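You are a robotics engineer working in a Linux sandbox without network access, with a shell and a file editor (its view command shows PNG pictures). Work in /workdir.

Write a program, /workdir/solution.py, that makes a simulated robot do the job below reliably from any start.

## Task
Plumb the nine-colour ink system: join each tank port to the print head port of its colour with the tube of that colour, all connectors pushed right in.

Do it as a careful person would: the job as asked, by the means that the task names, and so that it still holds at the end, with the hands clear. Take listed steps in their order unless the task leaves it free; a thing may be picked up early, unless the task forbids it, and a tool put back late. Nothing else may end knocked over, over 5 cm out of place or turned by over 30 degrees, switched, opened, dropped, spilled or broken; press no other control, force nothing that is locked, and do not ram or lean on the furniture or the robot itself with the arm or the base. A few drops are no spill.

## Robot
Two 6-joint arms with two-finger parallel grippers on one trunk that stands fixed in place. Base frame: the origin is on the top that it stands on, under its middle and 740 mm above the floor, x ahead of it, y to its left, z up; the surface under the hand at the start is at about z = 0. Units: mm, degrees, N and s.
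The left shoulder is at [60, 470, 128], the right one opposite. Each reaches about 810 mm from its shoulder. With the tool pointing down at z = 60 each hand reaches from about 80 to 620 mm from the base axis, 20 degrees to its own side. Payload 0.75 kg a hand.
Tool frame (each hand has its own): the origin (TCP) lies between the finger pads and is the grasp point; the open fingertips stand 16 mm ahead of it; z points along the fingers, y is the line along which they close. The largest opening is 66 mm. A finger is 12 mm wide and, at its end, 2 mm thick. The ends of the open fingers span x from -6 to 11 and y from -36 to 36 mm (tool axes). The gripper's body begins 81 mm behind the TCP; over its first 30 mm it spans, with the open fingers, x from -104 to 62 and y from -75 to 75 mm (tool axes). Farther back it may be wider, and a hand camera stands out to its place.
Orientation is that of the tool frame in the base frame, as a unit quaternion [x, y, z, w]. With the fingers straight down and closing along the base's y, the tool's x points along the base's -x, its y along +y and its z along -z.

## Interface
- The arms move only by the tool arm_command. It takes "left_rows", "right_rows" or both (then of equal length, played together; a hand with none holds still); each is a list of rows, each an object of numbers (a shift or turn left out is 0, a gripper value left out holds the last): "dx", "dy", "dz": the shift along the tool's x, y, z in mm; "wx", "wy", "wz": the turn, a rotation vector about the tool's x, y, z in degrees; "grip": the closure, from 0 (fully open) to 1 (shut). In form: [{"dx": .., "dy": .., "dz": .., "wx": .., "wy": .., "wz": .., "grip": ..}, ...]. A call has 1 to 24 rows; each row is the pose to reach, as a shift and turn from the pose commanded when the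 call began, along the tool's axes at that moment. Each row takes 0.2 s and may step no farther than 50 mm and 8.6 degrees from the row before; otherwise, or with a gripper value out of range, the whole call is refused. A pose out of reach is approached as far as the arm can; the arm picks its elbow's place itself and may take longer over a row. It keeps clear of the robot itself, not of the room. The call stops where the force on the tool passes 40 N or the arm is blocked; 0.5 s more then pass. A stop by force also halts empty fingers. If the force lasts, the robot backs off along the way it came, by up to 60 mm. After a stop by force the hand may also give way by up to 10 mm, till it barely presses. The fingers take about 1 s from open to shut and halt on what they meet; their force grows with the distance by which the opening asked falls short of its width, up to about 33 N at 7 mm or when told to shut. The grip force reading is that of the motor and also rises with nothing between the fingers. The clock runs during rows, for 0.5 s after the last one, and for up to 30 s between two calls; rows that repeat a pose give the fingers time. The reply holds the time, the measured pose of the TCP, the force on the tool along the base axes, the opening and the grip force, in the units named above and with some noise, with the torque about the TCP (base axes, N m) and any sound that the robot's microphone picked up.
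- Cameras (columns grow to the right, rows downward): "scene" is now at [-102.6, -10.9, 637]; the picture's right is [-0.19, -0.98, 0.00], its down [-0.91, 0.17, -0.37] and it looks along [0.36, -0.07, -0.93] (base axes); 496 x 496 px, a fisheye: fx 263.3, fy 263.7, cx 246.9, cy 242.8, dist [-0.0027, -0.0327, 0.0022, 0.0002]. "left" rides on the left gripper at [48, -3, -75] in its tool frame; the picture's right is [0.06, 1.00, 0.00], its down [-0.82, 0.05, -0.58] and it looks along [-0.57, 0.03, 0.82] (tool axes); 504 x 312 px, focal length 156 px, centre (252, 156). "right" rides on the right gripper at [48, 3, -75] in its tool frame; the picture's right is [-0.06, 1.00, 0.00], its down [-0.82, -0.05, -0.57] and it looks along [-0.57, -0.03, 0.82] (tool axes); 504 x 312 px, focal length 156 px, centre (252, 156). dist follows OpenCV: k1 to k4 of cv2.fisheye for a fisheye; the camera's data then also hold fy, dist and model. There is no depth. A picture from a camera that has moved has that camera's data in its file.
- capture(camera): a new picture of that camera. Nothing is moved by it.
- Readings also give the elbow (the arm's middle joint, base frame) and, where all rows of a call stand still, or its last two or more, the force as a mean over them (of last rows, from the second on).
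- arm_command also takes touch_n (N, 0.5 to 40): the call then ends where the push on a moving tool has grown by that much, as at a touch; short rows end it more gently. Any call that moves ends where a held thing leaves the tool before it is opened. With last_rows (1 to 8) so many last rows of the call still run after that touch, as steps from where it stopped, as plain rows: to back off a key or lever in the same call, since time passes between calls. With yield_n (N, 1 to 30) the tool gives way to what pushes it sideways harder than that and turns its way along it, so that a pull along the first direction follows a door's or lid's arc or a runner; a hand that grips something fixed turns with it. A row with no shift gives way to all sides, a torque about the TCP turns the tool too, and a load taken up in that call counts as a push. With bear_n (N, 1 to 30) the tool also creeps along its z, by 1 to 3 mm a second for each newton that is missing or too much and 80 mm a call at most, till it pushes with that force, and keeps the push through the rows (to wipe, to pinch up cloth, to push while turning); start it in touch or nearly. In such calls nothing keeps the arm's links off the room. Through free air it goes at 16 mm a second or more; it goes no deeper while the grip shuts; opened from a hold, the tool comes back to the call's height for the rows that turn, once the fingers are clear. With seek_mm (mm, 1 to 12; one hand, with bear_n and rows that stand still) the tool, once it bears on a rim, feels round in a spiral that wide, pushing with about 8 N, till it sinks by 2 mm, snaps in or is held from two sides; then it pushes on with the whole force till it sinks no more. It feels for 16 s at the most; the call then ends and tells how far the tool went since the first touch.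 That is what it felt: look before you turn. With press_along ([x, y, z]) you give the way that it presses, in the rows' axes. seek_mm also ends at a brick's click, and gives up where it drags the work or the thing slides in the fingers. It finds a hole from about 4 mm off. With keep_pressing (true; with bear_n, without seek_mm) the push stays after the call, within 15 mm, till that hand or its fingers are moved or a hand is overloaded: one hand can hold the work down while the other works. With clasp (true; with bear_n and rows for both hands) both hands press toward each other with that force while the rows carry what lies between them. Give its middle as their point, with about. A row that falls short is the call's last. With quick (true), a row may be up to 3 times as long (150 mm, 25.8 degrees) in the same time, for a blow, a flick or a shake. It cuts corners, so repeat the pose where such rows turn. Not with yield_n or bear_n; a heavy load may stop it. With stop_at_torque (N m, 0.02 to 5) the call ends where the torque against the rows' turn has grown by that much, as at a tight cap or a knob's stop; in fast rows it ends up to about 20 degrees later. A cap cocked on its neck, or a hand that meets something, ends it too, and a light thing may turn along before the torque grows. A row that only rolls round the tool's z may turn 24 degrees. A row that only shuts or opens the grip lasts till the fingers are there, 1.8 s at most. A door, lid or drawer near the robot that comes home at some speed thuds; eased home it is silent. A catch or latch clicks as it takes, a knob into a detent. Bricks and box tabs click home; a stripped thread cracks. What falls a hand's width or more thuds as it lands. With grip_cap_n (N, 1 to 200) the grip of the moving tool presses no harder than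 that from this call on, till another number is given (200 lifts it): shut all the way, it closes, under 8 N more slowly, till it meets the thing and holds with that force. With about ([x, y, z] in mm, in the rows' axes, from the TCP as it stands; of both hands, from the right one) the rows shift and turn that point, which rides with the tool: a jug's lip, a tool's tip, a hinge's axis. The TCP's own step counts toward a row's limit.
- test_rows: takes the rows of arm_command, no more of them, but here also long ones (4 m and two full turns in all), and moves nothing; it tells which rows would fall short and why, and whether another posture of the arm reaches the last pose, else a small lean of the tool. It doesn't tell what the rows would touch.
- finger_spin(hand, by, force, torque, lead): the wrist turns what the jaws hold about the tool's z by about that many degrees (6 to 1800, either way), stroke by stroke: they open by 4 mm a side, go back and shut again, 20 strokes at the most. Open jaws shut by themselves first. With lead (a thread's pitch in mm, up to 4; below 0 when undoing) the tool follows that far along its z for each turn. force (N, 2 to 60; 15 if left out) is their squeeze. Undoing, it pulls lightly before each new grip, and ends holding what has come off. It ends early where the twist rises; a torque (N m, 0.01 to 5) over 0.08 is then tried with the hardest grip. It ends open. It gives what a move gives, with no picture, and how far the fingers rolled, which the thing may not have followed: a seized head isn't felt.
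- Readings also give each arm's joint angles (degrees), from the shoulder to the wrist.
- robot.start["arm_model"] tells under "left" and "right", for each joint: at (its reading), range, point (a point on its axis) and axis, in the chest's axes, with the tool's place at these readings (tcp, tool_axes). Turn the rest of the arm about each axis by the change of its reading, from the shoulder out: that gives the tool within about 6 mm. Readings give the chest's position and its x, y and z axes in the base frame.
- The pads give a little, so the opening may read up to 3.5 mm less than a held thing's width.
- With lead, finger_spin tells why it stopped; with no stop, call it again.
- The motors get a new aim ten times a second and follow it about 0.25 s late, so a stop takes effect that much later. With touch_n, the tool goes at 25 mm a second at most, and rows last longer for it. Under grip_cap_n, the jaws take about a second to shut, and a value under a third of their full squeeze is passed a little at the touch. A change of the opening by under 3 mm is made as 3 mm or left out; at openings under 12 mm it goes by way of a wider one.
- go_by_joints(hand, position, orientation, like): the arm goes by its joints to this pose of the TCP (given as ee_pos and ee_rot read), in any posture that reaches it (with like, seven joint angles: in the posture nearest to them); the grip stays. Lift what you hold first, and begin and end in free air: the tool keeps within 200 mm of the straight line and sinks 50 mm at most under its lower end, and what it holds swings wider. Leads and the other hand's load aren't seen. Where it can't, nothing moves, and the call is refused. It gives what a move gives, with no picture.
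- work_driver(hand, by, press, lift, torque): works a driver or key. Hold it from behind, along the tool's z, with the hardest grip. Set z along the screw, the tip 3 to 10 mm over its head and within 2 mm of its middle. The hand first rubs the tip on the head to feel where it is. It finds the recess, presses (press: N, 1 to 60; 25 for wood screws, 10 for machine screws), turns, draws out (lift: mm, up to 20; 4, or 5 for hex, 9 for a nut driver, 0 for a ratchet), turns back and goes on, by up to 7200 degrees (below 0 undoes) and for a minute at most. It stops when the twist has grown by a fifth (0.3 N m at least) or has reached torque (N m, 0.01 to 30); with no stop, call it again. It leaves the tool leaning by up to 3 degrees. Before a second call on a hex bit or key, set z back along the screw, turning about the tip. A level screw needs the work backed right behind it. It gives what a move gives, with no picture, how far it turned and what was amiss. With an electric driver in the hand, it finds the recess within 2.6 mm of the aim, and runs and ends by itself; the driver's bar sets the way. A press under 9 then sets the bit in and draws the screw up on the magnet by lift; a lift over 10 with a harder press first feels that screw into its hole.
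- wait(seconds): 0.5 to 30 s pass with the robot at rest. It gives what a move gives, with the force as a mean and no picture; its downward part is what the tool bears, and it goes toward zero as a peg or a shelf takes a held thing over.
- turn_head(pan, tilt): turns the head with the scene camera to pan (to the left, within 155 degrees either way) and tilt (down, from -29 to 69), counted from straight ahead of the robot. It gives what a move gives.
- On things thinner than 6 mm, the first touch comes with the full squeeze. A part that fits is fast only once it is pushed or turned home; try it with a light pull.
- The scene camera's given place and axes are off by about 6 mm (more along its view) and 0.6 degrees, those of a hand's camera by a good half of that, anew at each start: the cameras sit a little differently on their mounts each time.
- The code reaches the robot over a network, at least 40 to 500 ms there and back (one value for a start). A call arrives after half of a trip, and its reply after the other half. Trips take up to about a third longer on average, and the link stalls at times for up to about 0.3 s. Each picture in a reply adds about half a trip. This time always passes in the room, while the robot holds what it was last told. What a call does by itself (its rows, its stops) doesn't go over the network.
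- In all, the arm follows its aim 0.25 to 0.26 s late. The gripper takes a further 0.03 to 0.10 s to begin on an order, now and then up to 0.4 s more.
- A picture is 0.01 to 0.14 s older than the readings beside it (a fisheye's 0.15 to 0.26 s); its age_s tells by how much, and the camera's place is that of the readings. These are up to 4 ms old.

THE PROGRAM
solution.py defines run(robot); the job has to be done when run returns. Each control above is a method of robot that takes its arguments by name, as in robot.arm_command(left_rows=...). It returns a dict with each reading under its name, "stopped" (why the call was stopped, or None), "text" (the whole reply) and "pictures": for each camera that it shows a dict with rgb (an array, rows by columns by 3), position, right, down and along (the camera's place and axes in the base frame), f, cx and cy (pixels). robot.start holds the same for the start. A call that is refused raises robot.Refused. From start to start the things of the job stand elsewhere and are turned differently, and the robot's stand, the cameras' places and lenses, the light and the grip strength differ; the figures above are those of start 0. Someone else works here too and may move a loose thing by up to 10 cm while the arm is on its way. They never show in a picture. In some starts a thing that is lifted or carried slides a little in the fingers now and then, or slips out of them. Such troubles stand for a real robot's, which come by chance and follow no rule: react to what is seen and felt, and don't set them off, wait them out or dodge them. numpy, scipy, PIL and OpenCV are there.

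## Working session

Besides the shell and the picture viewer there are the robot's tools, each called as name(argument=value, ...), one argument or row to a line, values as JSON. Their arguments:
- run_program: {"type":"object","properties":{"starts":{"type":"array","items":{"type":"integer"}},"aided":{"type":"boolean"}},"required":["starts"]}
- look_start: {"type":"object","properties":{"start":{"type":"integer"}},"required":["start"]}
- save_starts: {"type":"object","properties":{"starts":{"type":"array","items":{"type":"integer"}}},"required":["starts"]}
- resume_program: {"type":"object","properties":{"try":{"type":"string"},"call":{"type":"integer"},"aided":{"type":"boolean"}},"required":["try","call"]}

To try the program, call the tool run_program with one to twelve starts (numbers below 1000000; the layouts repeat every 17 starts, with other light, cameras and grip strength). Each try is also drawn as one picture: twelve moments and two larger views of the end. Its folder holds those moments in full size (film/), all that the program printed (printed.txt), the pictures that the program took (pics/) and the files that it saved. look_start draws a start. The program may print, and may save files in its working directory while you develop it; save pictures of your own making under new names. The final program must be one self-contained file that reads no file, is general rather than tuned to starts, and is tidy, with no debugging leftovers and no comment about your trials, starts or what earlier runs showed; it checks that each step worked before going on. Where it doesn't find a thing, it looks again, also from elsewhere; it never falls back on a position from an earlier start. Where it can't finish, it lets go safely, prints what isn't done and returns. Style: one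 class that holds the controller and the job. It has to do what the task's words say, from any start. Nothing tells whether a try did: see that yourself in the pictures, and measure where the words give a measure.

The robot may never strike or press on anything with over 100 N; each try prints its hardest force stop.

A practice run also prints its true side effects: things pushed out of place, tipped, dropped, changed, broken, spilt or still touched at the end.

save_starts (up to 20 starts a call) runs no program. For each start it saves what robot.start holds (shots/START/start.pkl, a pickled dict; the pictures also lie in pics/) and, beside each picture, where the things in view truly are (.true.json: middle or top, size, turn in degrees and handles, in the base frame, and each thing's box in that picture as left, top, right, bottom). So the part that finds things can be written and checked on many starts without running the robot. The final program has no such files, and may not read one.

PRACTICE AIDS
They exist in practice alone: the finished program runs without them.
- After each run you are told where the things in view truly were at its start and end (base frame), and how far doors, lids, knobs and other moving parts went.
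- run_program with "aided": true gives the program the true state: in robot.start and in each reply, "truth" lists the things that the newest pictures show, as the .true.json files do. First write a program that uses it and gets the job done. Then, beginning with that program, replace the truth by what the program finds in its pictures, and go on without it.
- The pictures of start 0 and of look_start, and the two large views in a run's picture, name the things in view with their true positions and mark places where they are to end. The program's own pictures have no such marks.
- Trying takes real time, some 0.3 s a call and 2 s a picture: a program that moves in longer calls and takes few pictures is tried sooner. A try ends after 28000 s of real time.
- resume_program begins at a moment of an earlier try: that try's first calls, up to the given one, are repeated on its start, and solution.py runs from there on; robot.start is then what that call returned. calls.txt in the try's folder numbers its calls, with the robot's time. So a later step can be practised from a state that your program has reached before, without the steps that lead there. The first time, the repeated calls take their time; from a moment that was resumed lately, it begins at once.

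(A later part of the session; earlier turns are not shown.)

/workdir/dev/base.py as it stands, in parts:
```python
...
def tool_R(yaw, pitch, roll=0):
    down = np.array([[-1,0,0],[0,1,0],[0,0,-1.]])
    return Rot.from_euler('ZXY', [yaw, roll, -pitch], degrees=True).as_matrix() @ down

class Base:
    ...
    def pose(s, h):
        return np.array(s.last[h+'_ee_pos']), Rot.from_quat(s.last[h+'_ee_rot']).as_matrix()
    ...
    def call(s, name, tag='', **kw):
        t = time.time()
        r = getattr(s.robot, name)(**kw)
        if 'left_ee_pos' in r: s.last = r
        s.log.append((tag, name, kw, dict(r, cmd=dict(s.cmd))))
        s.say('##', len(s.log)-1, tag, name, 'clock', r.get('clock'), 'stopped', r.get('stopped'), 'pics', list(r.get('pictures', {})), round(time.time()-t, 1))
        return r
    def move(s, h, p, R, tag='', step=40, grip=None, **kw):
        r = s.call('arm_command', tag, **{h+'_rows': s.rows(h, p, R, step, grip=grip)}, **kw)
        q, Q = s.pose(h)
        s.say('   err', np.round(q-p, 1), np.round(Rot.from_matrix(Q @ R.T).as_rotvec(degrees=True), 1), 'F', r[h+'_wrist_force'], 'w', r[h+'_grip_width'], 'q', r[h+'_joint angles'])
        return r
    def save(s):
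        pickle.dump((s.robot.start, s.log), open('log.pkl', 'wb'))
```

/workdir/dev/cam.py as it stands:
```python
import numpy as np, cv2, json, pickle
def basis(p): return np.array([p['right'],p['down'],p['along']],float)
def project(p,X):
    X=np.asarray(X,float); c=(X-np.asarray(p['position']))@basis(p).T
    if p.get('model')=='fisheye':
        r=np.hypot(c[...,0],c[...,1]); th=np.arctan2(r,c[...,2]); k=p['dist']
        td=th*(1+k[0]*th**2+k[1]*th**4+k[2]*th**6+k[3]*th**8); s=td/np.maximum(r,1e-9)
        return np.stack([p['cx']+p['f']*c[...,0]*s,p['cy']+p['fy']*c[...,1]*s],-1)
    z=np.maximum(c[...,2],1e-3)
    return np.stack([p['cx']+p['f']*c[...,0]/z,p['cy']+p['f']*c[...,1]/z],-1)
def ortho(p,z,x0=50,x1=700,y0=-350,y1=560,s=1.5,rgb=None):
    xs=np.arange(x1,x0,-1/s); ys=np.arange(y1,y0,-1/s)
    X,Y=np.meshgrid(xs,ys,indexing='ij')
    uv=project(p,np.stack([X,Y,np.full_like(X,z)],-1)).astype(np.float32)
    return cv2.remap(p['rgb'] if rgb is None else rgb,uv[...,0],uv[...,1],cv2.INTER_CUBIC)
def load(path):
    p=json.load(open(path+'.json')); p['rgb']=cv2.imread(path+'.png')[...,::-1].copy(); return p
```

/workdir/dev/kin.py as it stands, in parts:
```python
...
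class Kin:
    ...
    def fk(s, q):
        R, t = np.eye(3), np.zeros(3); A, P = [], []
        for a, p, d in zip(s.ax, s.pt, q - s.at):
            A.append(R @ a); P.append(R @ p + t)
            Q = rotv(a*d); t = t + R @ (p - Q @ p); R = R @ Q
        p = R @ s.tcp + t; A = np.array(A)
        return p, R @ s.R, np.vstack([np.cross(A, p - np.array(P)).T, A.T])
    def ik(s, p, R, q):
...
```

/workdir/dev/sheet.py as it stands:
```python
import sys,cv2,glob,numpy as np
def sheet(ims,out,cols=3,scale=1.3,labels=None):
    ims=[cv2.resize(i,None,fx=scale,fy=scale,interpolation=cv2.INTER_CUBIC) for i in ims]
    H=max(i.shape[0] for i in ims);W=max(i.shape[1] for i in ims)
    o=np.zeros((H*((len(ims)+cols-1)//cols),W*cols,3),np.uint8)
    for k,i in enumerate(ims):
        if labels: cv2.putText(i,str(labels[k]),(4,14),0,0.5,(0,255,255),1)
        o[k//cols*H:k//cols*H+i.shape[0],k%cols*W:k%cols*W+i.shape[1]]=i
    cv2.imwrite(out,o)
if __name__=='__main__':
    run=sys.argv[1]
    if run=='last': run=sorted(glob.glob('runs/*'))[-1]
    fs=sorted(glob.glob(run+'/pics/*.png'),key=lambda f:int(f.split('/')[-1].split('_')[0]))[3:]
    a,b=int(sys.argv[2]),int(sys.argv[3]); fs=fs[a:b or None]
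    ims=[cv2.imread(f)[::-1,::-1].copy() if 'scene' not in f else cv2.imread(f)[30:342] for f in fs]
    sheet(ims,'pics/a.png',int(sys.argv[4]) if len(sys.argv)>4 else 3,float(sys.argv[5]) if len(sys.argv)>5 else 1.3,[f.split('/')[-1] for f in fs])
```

```bash
cd /workdir; python3 - <<'E'
import sys,glob; sys.path.insert(0,'dev')
from sheet import *
import pickle
ims=[];lab=[]
for run in sorted(glob.glob('runs/006_*')):
    st,log=pickle.load(open(run+'/log.pkl','rb'))
    P=[r['pictures'][kw['camera']]['rgb'] for tag,n,kw,r in log if n=='capture']
    for k in (2,9,12,24):
        ims.append(P[k][::-1,::-1,::-1].copy()); lab.append(run[9:]+f' {k}')
sheet(ims[:24],'pics/a.png',4,1,lab)
E
```

```text
(no output)
```

View /workdir/pics/a.png

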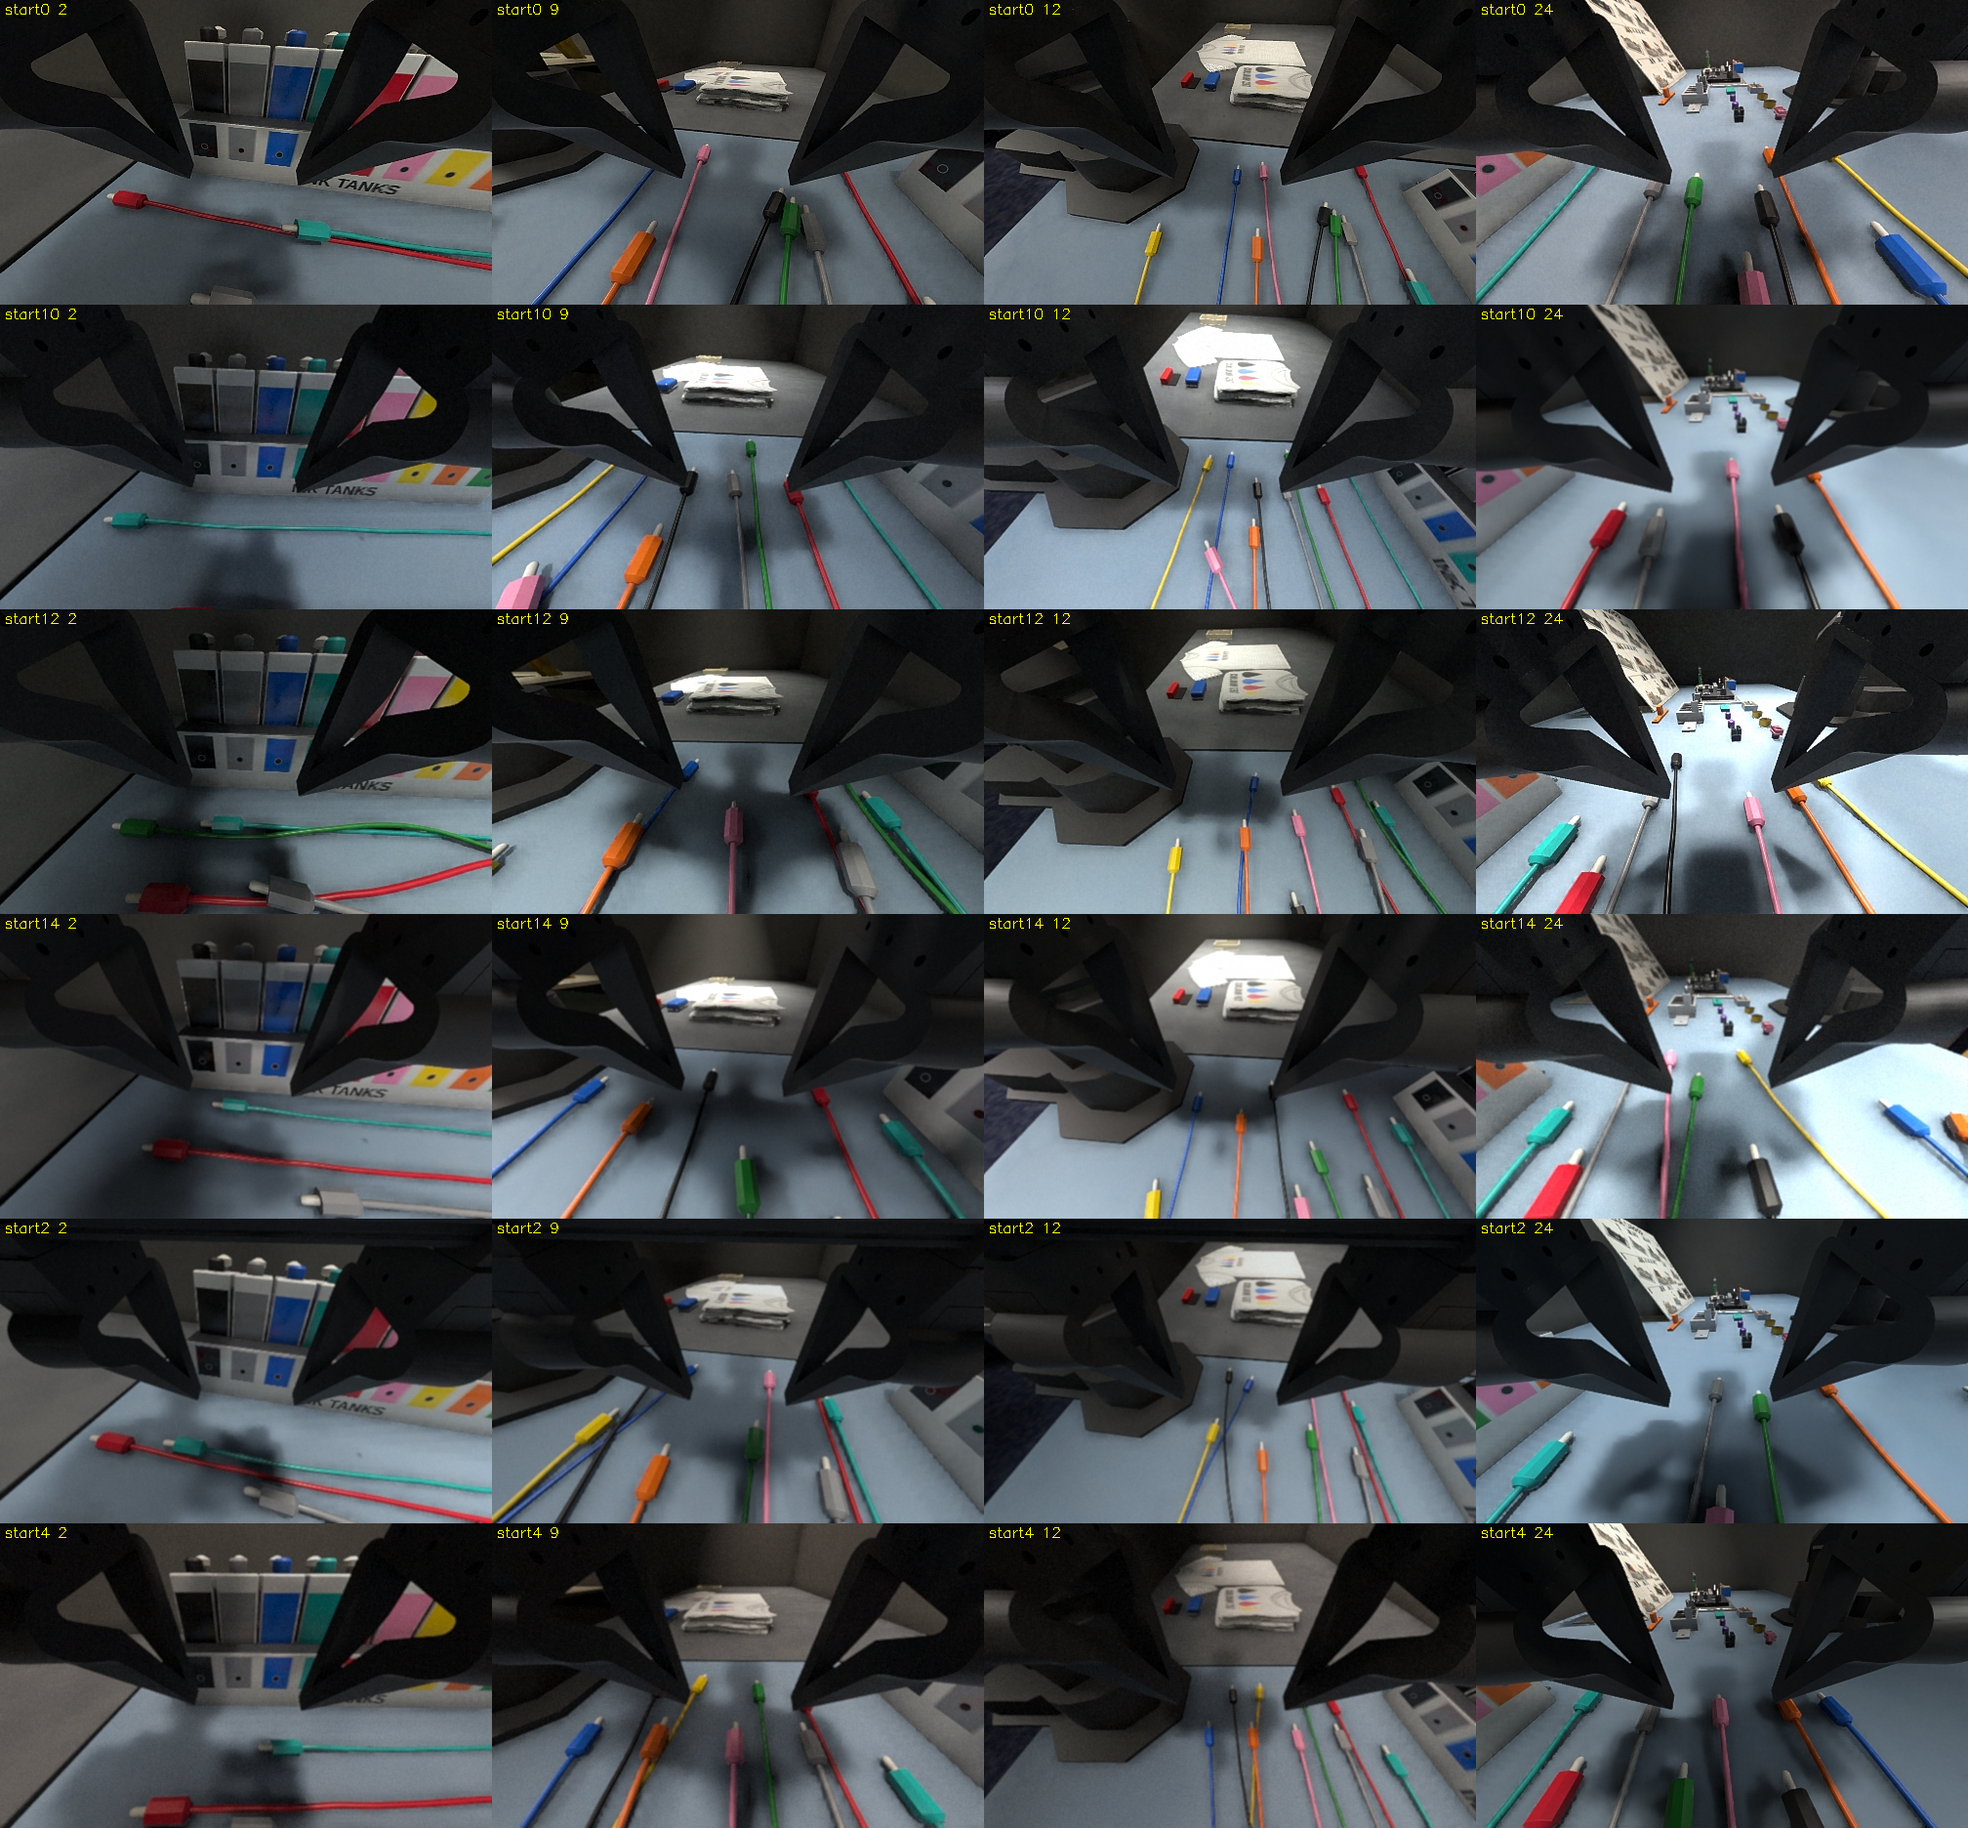

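```bash
cd /workdir; cat dev/base.py dev/kin.py > solution.py; cat >> solution.py <<'E'

def run(robot):
    b = Base(robot); out = []
    def meas(h, K):
        return K.ik(*b.pose(h), np.radians(b.last[h+'_joint angles'])[K.k])[0]
    try:
        for h, P in (('left', [([450,420,110],0,22,0),([450,170,110],0,22,0),([200,380,90],90,22,0),([400,400,90],90,22,0)]),
                     ('right', [([450,-190,110],0,22,0),([450,20,110],0,22,20),([170,-150,90],-90,22,0),([400,-120,90],-90,22,15)])):
            K = Kin(robot.start, h)
            for p, y, a, r in P:
                R = tool_R(y, a, r); q0 = K.ik(np.array(p, float), R, K.at)[0]
                like = np.degrees(np.insert(q0, 2, 0)).tolist()
                b.call('go_by_joints', hand=h, position=p, orientation=Rot.from_matrix(R).as_quat().tolist(), like=like)
                b.cmd[h] = (np.array(p, float), R)
                seq = [0, 0, 1, 2, 3, 3, 3.3, 3.6, 3.6, 3.3, 3, 2.5, 2, 1.5, 1, 0.5, 0, -1, -1, -1.3, -1.6, -1.3, -1, -0.5, 0, 0.5, 1, 1.5, 0]
                for d in seq:
                    qc = q0 + np.radians(d) * np.array([1, -1, 1, 1, 1, 1])
                    b.move(h, *K.fk(qc)[:2], step=30)
                    out.append((h, p, d, np.degrees(qc - q0), np.degrees(meas(h, K) - q0), b.last[h+'_wrist_force'], b.last[h+'_torque'], K.fk(q0)[2]))
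            b.move(h, [300, 470 if h == 'left' else -470, 300], tool_R(0, 0))
    finally:
        pickle.dump(out, open('lag.pkl', 'wb')); b.save()
E
```

```text
(no output)
```

run_program(
  starts=[0,1],
  aided=true,
)

```text
start 0: the program ran to its end; ended at 260 s after 242 calls; force stops 0; side effects: none; picture: runs/007_start0/film.png
truly, at the start (base frame, mm): yellow ink tube middle [183.0, 65.0, 3.0]; yellow tube connector middle [150.0, 356.0, 6.0], turned 6.0 degrees; yellow tube connector middle [215.0, -226.0, 6.0], turned 6.0 degrees; blue ink tube middle [237.0, 171.0, 3.0]; blue tube connector middle [241.0, 464.0, 6.0], turned -1.0 degrees; blue tube connector middle [233.0, -122.0, 6.0], turned -1.0 degrees; orange ink tube middle [278.0, 75.0, 3.0]; orange tube connector middle [276.0, 368.0, 6.0], turned 0.0 degrees; orange tube connector middle [279.0, -218.0, 6.0], turned 0.0 degrees; black ink tube middle [310.0, 134.0, 3.0]; black tube connector middle [366.0, 418.0, 6.0], turned -22.0 degrees; black tube connector middle [300.0, -158.0, 6.0], turned 0.0 degrees; pink ink tube middle [306.0, 186.0, 3.0]; pink tube connector middle [283.0, 478.0, 6.0], turned 5.0 degrees; pink tube connector middle [318.0, -107.0, 6.0], turned 2.0 degrees; green ink tube middle [357.0, 117.0, 3.0]
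truly, at the end (base frame, mm): yellow ink tube middle [183.0, 65.0, 3.0]; yellow tube connector middle [150.0, 356.0, 6.0], turned 6.0 degrees; yellow tube connector middle [215.0, -226.0, 6.0], turned 6.0 degrees; blue ink tube middle [237.0, 171.0, 3.0]; blue tube connector middle [241.0, 464.0, 6.0], turned -1.0 degrees; blue tube connector middle [233.0, -122.0, 6.0], turned -1.0 degrees; orange ink tube middle [278.0, 75.0, 3.0]; orange tube connector middle [276.0, 368.0, 6.0], turned 0.0 degrees; orange tube connector middle [279.0, -218.0, 6.0], turned 0.0 degrees; black ink tube middle [310.0, 134.0, 3.0]; black tube connector middle [366.0, 418.0, 6.0], turned -22.0 degrees; black tube connector middle [300.0, -158.0, 6.0], turned 0.0 degrees; pink ink tube middle [306.0, 186.0, 3.0]; pink tube connector middle [283.0, 478.0, 6.0], turned 5.0 degrees; pink tube connector middle [318.0, -107.0, 6.0], turned 2.0 degrees; green ink tube middle [357.0, 117.0, 3.0]

start 1: the program ran to its end; ended at 210 s after 242 calls; force stops 0; side effects: none; picture: runs/007_start1/film.png
truly, at the start (base frame, mm): yellow ink tube middle [159.0, 156.0, 3.0]; yellow tube connector middle [203.0, 446.0, 6.0], turned -9.0 degrees; yellow tube connector middle [115.0, -134.0, 6.0], turned -9.0 degrees; blue ink tube middle [240.0, 132.0, 3.0]; blue tube connector middle [240.0, 425.0, 6.0], turned 0.0 degrees; blue tube connector middle [240.0, -161.0, 6.0], turned 0.0 degrees; orange ink tube middle [313.0, 2.0, 3.0]; orange tube connector middle [267.0, 291.0, 6.0], turned 5.0 degrees; orange tube connector middle [354.0, -287.0, 6.0], turned 9.0 degrees; black ink tube middle [297.0, 185.0, 3.0]; black tube connector middle [304.0, 478.0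, 6.0], turned -2.0 degrees; black tube connector middle [287.0, -108.0, 6.0], turned -2.0 degrees; pink ink tube middle [343.0, 212.0, 3.0]; pink tube connector middle [353.0, 504.0, 6.0], turned -2.0 degrees; pink tube connector middle [333.0, -81.0, 7.0], turned -2.0 degrees; green ink tube middle [360.0, 132.0, 3.0]
truly, at the end (base frame, mm): yellow ink tube middle [159.0, 156.0, 3.0]; yellow tube connector middle [203.0, 446.0, 6.0], turned -9.0 degrees; yellow tube connector middle [115.0, -134.0, 6.0], turned -9.0 degrees; blue ink tube middle [240.0, 132.0, 3.0]; blue tube connector middle [240.0, 425.0, 6.0], turned 0.0 degrees; blue tube connector middle [240.0, -161.0, 6.0], turned 0.0 degrees; orange ink tube middle [313.0, 2.0, 3.0]; orange tube connector middle [267.0, 291.0, 6.0], turned 5.0 degrees; orange tube connector middle [354.0, -287.0, 6.0], turned 9.0 degrees; black ink tube middle [297.0, 185.0, 3.0]; black tube connector middle [304.0, 478.0, 6.0], turned -2.0 degrees; black tube connector middle [287.0, -108.0, 6.0], turned -2.0 degrees; pink ink tube middle [343.0, 212.0, 3.0]; pink tube connector middle [353.0, 504.0, 6.0], turned -2.0 degrees; pink tube connector middle [333.0, -81.0, 7.0], turned -2.0 degrees; green ink tube middle [360.0, 132.0, 3.0]
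```

```bash
cd /workdir; grep go_by runs/007_start0/notes.txt | head -3; python3 - <<'E'
import pickle,numpy as np
np.set_printoptions(precision=2,suppress=True,linewidth=200)
for s in (0,1):
    o=pickle.load(open(f'runs/007_start{s}/lag.pkl','rb'))
    for k in range(8):
        b=o[29*k:29*k+29]
        if s==0 and k in (0,5):
            for h,p,d,qc,qm,F,T,J in b: print(d,qm,qc-qm,F)
        L=np.array([x[3]-x[4] for x in b]); sg=np.array([1,-1,1,1,1,1])
        up=L[[6,7]].mean(0); dn=L[[19,20]].mean(0)
        print(s,b[0][0][0],b[0][1],'reach',b[0][7][2,1:3].round(),'band',(up-dn)/2*sg,'bias',(up+dn)/2)
E
```

```text
## 0  go_by_joints clock 2.3 stopped None pics [] 1.5
## 30  go_by_joints clock 33.6 stopped None pics [] 1.0
## 60  go_by_joints clock 65.8 stopped None pics [] 1.4
0 [ 0.09  0.19 -0.04 -0.05  0.44  0.11] [-0.09 -0.19  0.04  0.05 -0.44 -0.11] [2.0, -1.6, 3.2]
0 [ 0.08  0.18  0.04 -0.05  0.37  0.1 ] [-0.08 -0.18 -0.04  0.05 -0.37 -0.1 ] [1.1, -1.2, 3.2]
1 [0.83 0.2  1.11 0.85 0.56 1.14] [ 0.17 -1.2  -0.11  0.15  0.44 -0.14] [4.0, -1.6, -0.6]
2 [ 1.79 -0.07  1.84  1.77  1.94  1.72] [ 0.21 -1.93  0.16  0.23  0.06  0.28] [7.2, -0.5, -1.8]
3 [ 2.81 -1.2   3.06  2.92  2.45  2.5 ] [ 0.19 -1.8  -0.06  0.08  0.55  0.5 ] [7.1, -0.8, -1.3]
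3 [ 2.85 -1.34  3.3   2.9   2.35  2.55] [ 0.15 -1.66 -0.3   0.1   0.65  0.45] [6.4, -0.4, -0.9]
3.3 [ 3.26 -1.49  3.31  2.97  3.05  3.48] [ 0.04 -1.81 -0.01  0.33  0.25 -0.18] [7.2, -1.3, -1.6]
3.6 [ 3.38 -1.92  3.6   3.43  3.22  3.32] [ 0.22 -1.68 -0.    0.17  0.38  0.28] [6.7, -1.5, -1.6]
3.6 [ 3.41 -1.96  3.67  3.42  3.19  3.36] [ 0.19 -1.64 -0.07  0.18  0.41  0.24] [7.1, -1.3, -1.7]
3.3 [ 3.31 -1.99  3.77  3.5   3.23  3.21] [-0.01 -1.31 -0.47 -0.2   0.07  0.09] [-0.6, 0.1, -3.2]
3 [ 3.14 -1.96  3.66  3.11  3.28  3.03] [-0.14 -1.04 -0.66 -0.11 -0.28 -0.03] [-1.6, -0.7, -2.2]
2.5 [ 2.7  -2.03  3.44  2.65  2.72  3.  ] [-0.2  -0.47 -0.94 -0.15 -0.22 -0.5 ] [-4.1, 0.5, -0.9]
2 [ 1.96 -1.81  2.6   2.31  2.37  1.88] [ 0.04 -0.19 -0.6  -0.31 -0.37  0.12] [-5.8, 1.4, 0.7]
1.5 [ 1.63 -1.38  2.2   1.51  1.99  2.05] [-0.13 -0.12 -0.7  -0.01 -0.49 -0.55] [-6.7, 1.1, -0.6]
1 [ 0.96 -0.81  1.72  1.48  1.33  0.73] [ 0.04 -0.19 -0.72 -0.48 -0.33  0.27] [-6.9, 0.7, 0.0]
0.5 [ 0.56 -0.43  1.25  0.85  0.92  0.72] [-0.06 -0.07 -0.75 -0.35 -0.42 -0.22] [-6.4, 0.8, -0.1]
0 [0.19 0.11 0.78 0.05 0.38 0.17] [-0.19 -0.11 -0.78 -0.05 -0.38 -0.17] [-6.1, 1.3, 0.2]
-1 [-0.91  1.1  -0.18 -0.7  -0.74 -1.11] [-0.09 -0.1  -0.82 -0.3  -0.26  0.11] [-6.0, 0.3, 0.0]
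-1 [-0.95  1.08 -0.15 -0.93 -0.97 -0.99] [-0.05 -0.08 -0.85 -0.07 -0.03 -0.01] [-5.4, 0.8, -0.1]
-1.3 [-1.1   1.43 -0.63 -1.13 -0.94 -1.26] [-0.2  -0.13 -0.67 -0.17 -0.36 -0.04] [-6.2, 0.2, -1.3]
-1.6 [-1.48  1.59 -0.67 -1.42 -1.39 -1.31] [-0.12  0.01 -0.93 -0.18 -0.21 -0.29] [-6.5, 0.1, 0.2]
-1.3 [-1.45  1.62 -0.76 -1.43 -1.34 -1.29] [ 0.15 -0.32 -0.54  0.13  0.04 -0.01] [-3.5, 0.4, 1.4]
-1 [-1.18  1.69 -0.88 -1.02 -0.95 -1.06] [ 0.18 -0.69 -0.12  0.02 -0.05  0.06] [-0.7, 0.8, -0.1]
-0.5 [-0.75  1.62 -0.62 -0.47 -0.74 -0.97] [ 0.25 -1.12  0.12 -0.03  0.24  0.47] [5.1, -0.6, 0.1]
0 [-0.    1.58 -0.1  -0.4  -0.02  0.41] [ 0.   -1.58  0.1   0.4   0.02 -0.41] [4.8, -1.0, -1.0]
0.5 [0.28 1.27 0.61 0.47 0.16 0.15] [ 0.22 -1.77 -0.11  0.03  0.34  0.35] [6.6, -1.2, -1.4]
1 [0.76 0.63 1.1  1.12 0.55 0.44] [ 0.24 -1.63 -0.1  -0.12  0.45  0.56] [7.2, 0.0, -2.4]
1.5 [1.35 0.3  1.47 1.18 1.1  1.68] [ 0.15 -1.8   0.03  0.32  0.4  -0.18] [7.3, -0.8, -1.0]
0 [ 0.07  0.28  0.61  0.27  0.36 -0.09] [-0.07 -0.28 -0.61 -0.27 -0.36  0.09] [-5.2, -0.3, -0.6]
0 l [450, 420, 110] reach [-393. -342.] band [0.14 0.85 0.4  0.21 0.3  0.11] bias [-0.02 -0.9  -0.4   0.04  0.01 -0.06]
0 l [450, 170, 110] reach [-489. -338.] band [ 0.14  0.94  0.25  0.25  0.37 -0.03] bias [-0.   -1.28 -0.36 -0.18 -0.03 -0.07]
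0 l [200, 380, 90] reach [-159. -199.] band [0.42 0.39 0.07 0.35 0.35 0.43] bias [ 1.48 -2.3   1.68  1.52  1.75  1.69]
0 l [400, 400, 90] reach [-340. -236.] band [0.21 0.77 0.29 0.1  0.36 0.18] bias [-0.   -0.97 -0.34 -0.06  0.16 -0.01]
0 r [450, -190, 110] reach [-477. -337.] band [0.11 0.95 0.3  0.18 0.18 0.12] bias [ 0.04 -1.17 -0.42 -0.12  0.07  0.02]
0 [-0.06  0.57  0.43 -0.06  0.31  0.1 ] [ 0.06 -0.57 -0.43  0.06 -0.31 -0.1 ] [-5.0, -8.1, -1.0]
0 [-0.05  0.59  0.39 -0.06  0.33  0.1 ] [ 0.05 -0.59 -0.39  0.06 -0.33 -0.1 ] [-3.8, -6.8, -1.0]
1 [0.82 0.55 0.92 0.89 0.81 0.94] [ 0.18 -1.55  0.08  0.11  0.19  0.06] [4.2, 5.7, 1.4]
2 [1.92 0.49 1.93 1.61 1.92 1.95] [ 0.08 -2.49  0.07  0.39  0.08  0.05] [5.8, 9.0, 0.6]
3 [ 2.94 -0.23  3.27  2.6   2.51  3.15] [ 0.06 -2.77 -0.27  0.4   0.49 -0.15] [7.4, 10.1, -0.8]
3 [ 2.92 -0.3   3.39  2.85  2.48  3.27] [ 0.08 -2.7  -0.39  0.15  0.52 -0.27] [6.7, 9.6, -1.4]
3.3 [ 3.17 -0.44  3.47  3.16  2.9   3.37] [ 0.13 -2.86 -0.17  0.14  0.4  -0.07] [7.6, 9.8, -0.6]
3.6 [ 3.48 -0.56  3.45  3.53  3.45  3.62] [ 0.12 -3.04  0.15  0.07  0.15 -0.02] [7.0, 10.3, -1.4]
3.6 [ 3.48 -0.63  3.55  3.56  3.43  3.5 ] [ 0.12 -2.97  0.05  0.04  0.17  0.1 ] [6.3, 9.5, -0.9]
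3.3 [ 3.49 -0.73  3.72  3.24  3.35  3.64] [-0.19 -2.57 -0.42  0.06 -0.05 -0.34] [2.6, 3.3, -1.3]
3 [ 3.02 -0.76  3.66  3.26  3.17  3.28] [-0.02 -2.24 -0.66 -0.26 -0.17 -0.28] [1.8, 3.0, -2.1]
2.5 [ 2.55 -0.75  2.95  2.86  3.15  2.25] [-0.05 -1.75 -0.45 -0.36 -0.65  0.25] [-2.3, -3.1, -1.2]
2 [ 2.11 -0.76  2.9   2.18  2.17  2.01] [-0.11 -1.24 -0.9  -0.18 -0.17 -0.01] [-3.8, -6.5, -2.0]
1.5 [ 1.71 -0.66  2.03  1.5   2.15  1.84] [-0.21 -0.84 -0.53  0.   -0.65 -0.34] [-5.5, -8.6, -1.7]
1 [ 1.18 -0.56  1.63  1.14  1.48  1.37] [-0.18 -0.44 -0.63 -0.14 -0.48 -0.37] [-5.8, -6.9, -0.6]
0.5 [0.61 0.01 1.05 0.68 1.1  0.53] [-0.11 -0.51 -0.55 -0.18 -0.6  -0.03] [-5.9, -9.2, -1.0]
0 [0.14 0.37 0.79 0.21 0.13 0.21] [-0.14 -0.37 -0.79 -0.21 -0.13 -0.21] [-7.5, -8.7, -1.4]
-1 [-0.99  1.34 -0.23 -0.49 -0.78 -0.92] [-0.01 -0.34 -0.77 -0.51 -0.22 -0.08] [-4.1, -4.4, -0.1]
-1 [-0.97  1.39 -0.32 -0.69 -0.95 -0.69] [-0.03 -0.39 -0.68 -0.31 -0.05 -0.31] [-3.4, -3.2, 1.0]
-1.3 [-1.2   1.49 -0.39 -1.11 -1.45 -1.29] [-0.1  -0.19 -0.91 -0.19  0.15 -0.01] [-2.7, -4.2, 0.8]
-1.6 [-1.52  1.91 -0.59 -1.3  -1.65 -1.62] [-0.08 -0.31 -1.01 -0.3   0.05  0.02] [-7.2, -9.4, -0.5]
-1.3 [-1.4   2.16 -1.11 -1.13 -1.07 -1.4 ] [ 0.1  -0.86 -0.19 -0.17 -0.23  0.1 ] [-4.5, -5.4, -0.3]
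-1 [-1.17  2.16 -1.11 -0.81 -0.76 -1.22] [ 0.17 -1.16  0.11 -0.19 -0.24  0.22] [-1.4, -3.4, -0.9]
-0.5 [-0.57  2.06 -0.4  -0.77 -0.77 -0.59] [ 0.07 -1.56 -0.1   0.27  0.27  0.09] [5.3, 5.0, 0.3]
0 [-0.15  2.1  -0.16  0.13 -0.14 -0.23] [ 0.15 -2.1   0.16 -0.13  0.14  0.23] [5.7, 6.0, 0.6]
0.5 [0.36 2.02 0.22 0.5  0.53 0.1 ] [ 0.14 -2.52  0.28  0.   -0.03  0.4 ] [6.7, 9.1, 0.1]
1 [0.83 1.94 0.65 1.12 0.97 0.42] [ 0.17 -2.94  0.35 -0.12  0.03  0.58] [7.2, 10.8, -1.1]
1.5 [1.43 1.42 1.57 1.41 1.23 1.48] [ 0.07 -2.92 -0.07  0.09  0.27  0.02] [7.3, 10.7, -1.0]
0 [0.13 1.49 0.51 0.09 0.57 0.01] [-0.13 -1.49 -0.51 -0.09 -0.57 -0.01] [-3.1, -5.1, -1.3]
0 r [450, 20, 110] reach [-626. -392.] band [ 0.11  1.35  0.48  0.18  0.08 -0.03] bias [ 0.02 -1.6  -0.49 -0.07  0.19 -0.02]
0 r [170, -150, 90] reach [-338. -200.] band [0.08 0.87 0.3  0.21 0.43 0.14] bias [-0.01 -1.25 -0.12 -0.02 -0.    0.06]
0 r [400, -120, 90] reach [-481. -258.] band [0.1  1.13 0.31 0.22 0.24 0.15] bias [-0.03 -1.4  -0.49 -0.21  0.2  -0.06]
1 l [450, 420, 110] reach [-393. -342.] band [ 0.04  0.9   0.63  0.24  0.   -0.12] bias [-0.06 -0.98 -0.25 -0.01 -0.05 -0.2 ]
1 l [450, 170, 110] reach [-489. -338.] band [0.2  0.9  0.35 0.06 0.24 0.1 ] bias [ 0.08 -1.28 -0.34 -0.07 -0.05 -0.04]
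1 l [200, 380, 90] reach [-159. -199.] band [0.31 0.39 0.02 0.2  0.47 0.32] bias [ 1.95 -2.18  1.76  1.54  1.7   1.99]
1 l [400, 400, 90] reach [-340. -236.] band [0.17 0.75 0.31 0.21 0.32 0.13] bias [-0.02 -1.02 -0.21 -0.13  0.   -0.02]
1 r [450, -190, 110] reach [-478. -337.] band [0.1  1.04 0.28 0.25 0.28 0.13] bias [-0.12 -1.25 -0.27  0.   -0.13 -0.13]
1 r [450, 20, 110] reach [-626. -393.] band [0.16 1.21 0.07 0.14 0.58 0.33] bias [ 0.02 -1.71 -0.22 -0.1  -0.23  0.04]
1 r [170, -150, 90] reach [-338. -200.] band [0.04 0.9  0.2  0.13 0.4  0.1 ] bias [-0.02 -1.11 -0.2   0.09 -0.01 -0.01]
1 r [400, -120, 90] reach [-481. -258.] band [0.16 1.28 0.43 0.14 0.3  0.21] bias [ 0.06 -1.58 -0.22 -0.31 -0.15  0.05]
```

```bash
cd /workdir; cat > dev/cal0.py <<'E'
import sys,glob,time; sys.path.insert(0,'dev')
from cam import *
from kin import *
from scipy.optimize import linear_sum_assignment, least_squares
np.set_printoptions(precision=2,suppress=True,linewidth=220)
COL=dict(black=(.16,.16,.18),grey=(.62,.62,.64),blue=(.14,.35,.85),teal=(.15,.72,.68),red=(.85,.15,.22),pink=(1,.6,.78),yellow=(1,.88,.15),orange=(1,.5,.15),green=(.2,.65,.22))
NAMES=list(COL); RGB=np.array([COL[n] for n in NAMES]); TABLE=np.array([.84,1,1.14])
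def samp(L,uv):
    sh=uv.shape[:-1]; u=uv.reshape(-1,uv.shape[-2],2).astype(np.float32)
    return cv2.remap(L,u[...,0],u[...,1],cv2.INTER_LINEAR,borderMode=cv2.BORDER_REPLICATE).reshape(*sh,-1)
def chroma(c): return c/(c.sum(-1,keepdims=True)+1e-6)
def yawR(a): return Rot.from_euler('z',a,degrees=True).as_matrix()
def find_panels(p):
    xs=np.arange(150,750,2.);ys=np.arange(-550,700,2.)
    X,Y=np.meshgrid(xs,ys,indexing='ij')
    I=p['rgb'].astype(np.float32)
    def top(z): return samp(I,project(p,np.stack([X,Y,X*0+z],-1)))
    t=np.median(top(0)[:150,175:500].reshape(-1,3),0); I=I*(TABLE/t).astype(np.float32)
    C=chroma(cv2.blur(top(43),(7,9)))
    M=np.exp(-((C[:,:,None]-chroma(RGB[2:]))**2).sum(-1)/0.15**2)
    low=top(14); Wm=np.exp(-((chroma(low)-1/3)**2).sum(-1)/0.05**2)*np.clip(low.mean(-1)/0.5,0,1)
    out=[]
    for pitch in (38,30):
        best=(-1,)
        for a in np.arange(-25,25.1,1):
            d=np.rint(np.outer(4-np.arange(9),yawR(a)[:2,1])*pitch/2).astype(int)
            sl=lambda A,k:A[40+k[0]:-40+k[0],80+k[1]:-80+k[1]]
            s=np.max([sl(M,k) for k in d],0).sum(-1)+np.mean([sl(Wm,k) for k in d],0)*4
            i,j=np.unravel_index(s.argmax(),s.shape)
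            if s[i,j]>best[0]: best=(s[i,j],xs[i+40],ys[j+80],a)
        out.append(best)
    return I,out
if __name__=='__main__':
    for f in [f'shots/{i}/pics/000_scene' for i in range(17)]+[sorted(glob.glob(r+'/pics/*scene.png'))[1][:-4] for r in sorted(glob.glob('runs/006*'))]:
        t=time.time(); p=load(f); I,o=find_panels(p); r=[]
        for (s,x,y,a),pitch in zip(o,(38,30)):
            P=np.array([[[0,(4-i)*pitch+u,43+v] for u in (-5,0,5) for v in (-6,0,6)] for i in range(9)])@yawR(a).T+[x,y,0]
            c=samp(I,project(p,P)).mean(1)
            cost=((chroma(c)[:,None]-chroma(RGB))**2).sum(-1)+0.01*(np.log(c.mean(1)/c.mean())[:,None]-np.log(RGB.mean(1)/RGB.mean()))**2
            r.append(''.join(map(str,linear_sum_assignment(cost)[1])))
        print(f[:22],np.array(o).ravel(),r,round(time.time()-t,1))
E
python3 dev/cal0.py
```

```text
shots/0/pics/000_scene [  8.49 578.   320.     1.     8.41 578.   284.     0.  ] ['012345678', '230456178'] 2.3
shots/1/pics/000_scene [  7.03 578.   322.     3.     7.22 584.   284.     0.  ] ['012345678', '230456178'] 2.2
shots/2/pics/000_scene [  7.6  584.   334.     1.     7.79 586.   304.    -1.  ] ['012345678', '230451678'] 2.0
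shots/3/pics/000_scene [  8.19 556.   310.     2.     7.69 556.   274.     1.  ] ['012345678', '230456178'] 2.2
shots/4/pics/000_scene [  8.57 570.   316.     1.     8.28 572.   278.     0.  ] ['012345678', '230456178'] 2.0
shots/5/pics/000_scene [  7.77 554.   318.     2.     7.24 554.   280.     0.  ] ['012345678', '230456178'] 2.0
shots/6/pics/000_scene [  8.37 560.   328.     0.     8.28 558.   278.     0.  ] ['012345678', '234516708'] 2.1
shots/7/pics/000_scene [  8.44 542.   368.     2.     7.98 542.   338.     1.  ] ['012345678', '203451678'] 2.1
shots/8/pics/000_scene [  8.88 558.   320.     0.     8.52 560.   288.    -1.  ] ['012345678', '230451678'] 2.1
shots/9/pics/000_scene [  8.61 570.   322.     2.     8.31 570.   290.     0.  ] ['012345678', '230451678'] 2.2
shots/10/pics/000_scen [  7.92 562.   312.     2.     7.61 562.   284.     1.  ] ['012345678', '203451678'] 2.2
shots/11/pics/000_scen [  8.59 582.   324.     1.     8.52 578.   290.    -1.  ] ['012345678', '230451678'] 2.2
shots/12/pics/000_scen [  7.76 556.   310.     2.     7.15 556.   260.     0.  ] ['012345678', '234516708'] 2.2
shots/13/pics/000_scen [  8.82 550.   314.     0.     8.53 550.   282.    -2.  ] ['012345678', '230451678'] 2.1
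shots/14/pics/000_scen [  8.08 550.   316.     2.     7.72 550.   266.     0.  ] ['012345678', '234516708'] 2.3
shots/15/pics/000_scen [  8.3  542.   314.     2.     7.86 544.   286.     1.  ] ['012345678', '203451678'] 2.3
shots/16/pics/000_scen [  9.15 524.   308.     0.     8.55 524.   258.     0.  ] ['012345678', '234516780'] 2.1
runs/006_start0/pics/0 [  8.36 568.   316.     1.     8.48 568.   282.     0.  ] ['012345678', '230456178'] 2.1
runs/006_start10/pics/ [  7.3  556.   310.     2.     7.11 556.   272.     0.  ] ['012345678', '230456178'] 2.2
runs/006_start12/pics/ [  7.48 552.   310.     2.     6.92 554.   276.    -1.  ] ['012345678', '230456178'] 2.1
runs/006_start14/pics/ [  8.48 552.   312.     2.     8.26 552.   276.     0.  ] ['012345678', '230456178'] 2.1
runs/006_start2/pics/0 [  7.44 576.   332.     2.     7.56 578.   298.    -1.  ] ['012345678', '230451678'] 2.4
runs/006_start4/pics/0 [  8.62 570.   314.     1.     8.31 570.   278.    -1.  ] ['012345678', '230456178'] 2.4
runs/006_start7/pics/0 [  8.41 544.   370.     2.     8.02 544.   332.     0.  ] ['012345678', '230456178'] 2.4
runs/006_start8/pics/0 [  8.82 556.   318.     1.     8.38 556.   272.     0.  ] ['012345678', '234516708'] 2.3
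```

```bash
cd /workdir; python3 - <<'E'
s=open('dev/cal0.py').read()
a=s.index("    low=top(14)"); b=s.index("    return I,out")
s=s[:a]+'''    def near(img,col,w): return np.exp(-((chroma(img)-chroma(np.array(col)))**2).sum(-1)/w**2)
    low=top(19); floor=np.roll(top(0),4,0); roof=np.roll(top(66),-5,0)
    Wm=near(low,(1.,1,1),0.05)+near(floor,TABLE,0.03)+np.clip(1.5*(1-roof.mean(-1)/(low.mean(-1)+.05)),0,1)*near(roof,(1.,1,1),.08)
    pale=np.log(cv2.blur(top(43),(1,9)).min(-1)+.05)
    out=[]; free=np.ones(X.shape)
    for pitch in (38,30):
        best=(-1,)
        for a in np.arange(-25,25.1,1):
            d=np.rint(np.outer(4.5-np.arange(19)/2,yawR(a)[:2,1])*pitch/2).astype(int)
            sl=lambda A,k:A[40+k[0]:-40+k[0],90+k[1]:-90+k[1]]
            s=np.max([sl(M,k) for k in d[1::2]],0).sum(-1)+sum(sl(Wm,k) for k in d[1::2])*.5
            for i in range(1,18,2):
                s=s+np.clip(np.minimum(sl(pale,d[i-1]),sl(pale,d[i+1]))-sl(pale,d[i]),-.3,.3)*2
            s=s*sl(free,(0,0))
            i,j=np.unravel_index(s.argmax(),s.shape)
            if s[i,j]>best[0]: best=(s[i,j],xs[i+40],ys[j+90],a)
        out.append(best); free[np.hypot(X-best[1],Y-best[2])<250]=0
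'''+s[b:]
open('dev/cal0.py','w').write(s)
E
python3 dev/cal0.py
```

```text
shots/0/pics/000_scene [  21.09  516.    304.      0.     18.96  514.   -114.      0.  ] ['012345678', '032648571'] 2.6
shots/1/pics/000_scene [ 17.31 516.   306.     0.    16.32 508.   -80.     0.  ] ['012345678', '103264857'] 2.2
shots/2/pics/000_scene [ 18.54 522.   316.     0.    16.9  520.   -70.     0.  ] ['012345678', '103264857'] 2.1
shots/3/pics/000_scene [ 19.91 502.   296.     0.    17.83 502.   -82.     0.  ] ['012345678', '103264857'] 2.3
shots/4/pics/000_scene [ 18.79 508.   298.     0.    19.19 506.   -78.     0.  ] ['012345678', '103264857'] 2.5
shots/5/pics/000_scene [ 18.33 496.   300.     1.    17.43 496.   -78.     0.  ] ['012345678', '103264857'] 2.1
shots/6/pics/000_scene [ 18.46 500.   310.    -1.    17.93 494.   -68.     0.  ] ['012345678', '103264857'] 2.3
shots/7/pics/000_scene [ 20.24 488.   350.     0.    18.97 488.   -22.     0.  ] ['012345678', '103264857'] 2.3
shots/8/pics/000_scene [ 20.1  498.   304.    -1.    20.08 494.   -72.     0.  ] ['012345678', '103264857'] 2.6
shots/9/pics/000_scene [  21.15  508.    306.      0.     19.28  506.   -112.      0.  ] ['012345678', '032648571'] 2.3
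shots/10/pics/000_scen [ 19.05 506.   298.     0.    16.37 504.   -82.     0.  ] ['012345678', '103264857'] 2.0
shots/11/pics/000_scen [ 21.33 516.   308.     0.    20.39 508.   -74.     0.  ] ['012345678', '103264857'] 2.1
shots/12/pics/000_scen [ 18.94 500.   298.     0.    16.71 496.   -80.     0.  ] ['012345678', '103264857'] 1.9
shots/13/pics/000_scen [ 20.55 492.   302.    -1.    19.04 482.   -78.     0.  ] ['012345678', '103264857'] 2.0
shots/14/pics/000_scen [ 19.55 500.   302.    -1.    18.73 494.   -76.     0.  ] ['012345678', '103264857'] 1.8
shots/15/pics/000_scen [ 19.81 488.   300.     0.    18.33 488.   -72.     0.  ] ['012345678', '103264857'] 1.8
shots/16/pics/000_scen [ 19.61 466.   296.    -1.    17.5  464.   -66.     2.  ] ['012345678', '103264857'] 1.8
runs/006_start0/pics/0 [ 20.87 508.   302.     0.    18.54 506.   -84.     0.  ] ['012345678', '103264857'] 2.0
runs/006_start10/pics/ [ 18.78 502.   296.     0.    16.62 500.   -84.     0.  ] ['012345678', '103264857'] 2.2
runs/006_start12/pics/ [ 18.5  498.   296.     0.    16.05 496.   -80.     0.  ] ['012345678', '103264857'] 2.4
runs/006_start14/pics/ [ 19.86 498.   298.     1.    18.66 494.   -78.     0.  ] ['012345678', '103264857'] 2.2
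runs/006_start2/pics/0 [  18.13  516.    316.      0.     16.58  514.   -104.      0.  ] ['012345678', '032648571'] 2.2
runs/006_start4/pics/0 [ 19.2  508.   298.     0.    18.76 504.   -78.     0.  ] ['012345678', '103264857'] 2.2
runs/006_start7/pics/0 [ 20.74 488.   350.     0.    19.46 488.   -22.     0.  ] ['012345678', '103264857'] 2.5
runs/006_start8/pics/0 [ 20.03 498.   306.     0.    20.29 492.   -70.     0.  ] ['012345678', '103264857'] 2.7
```

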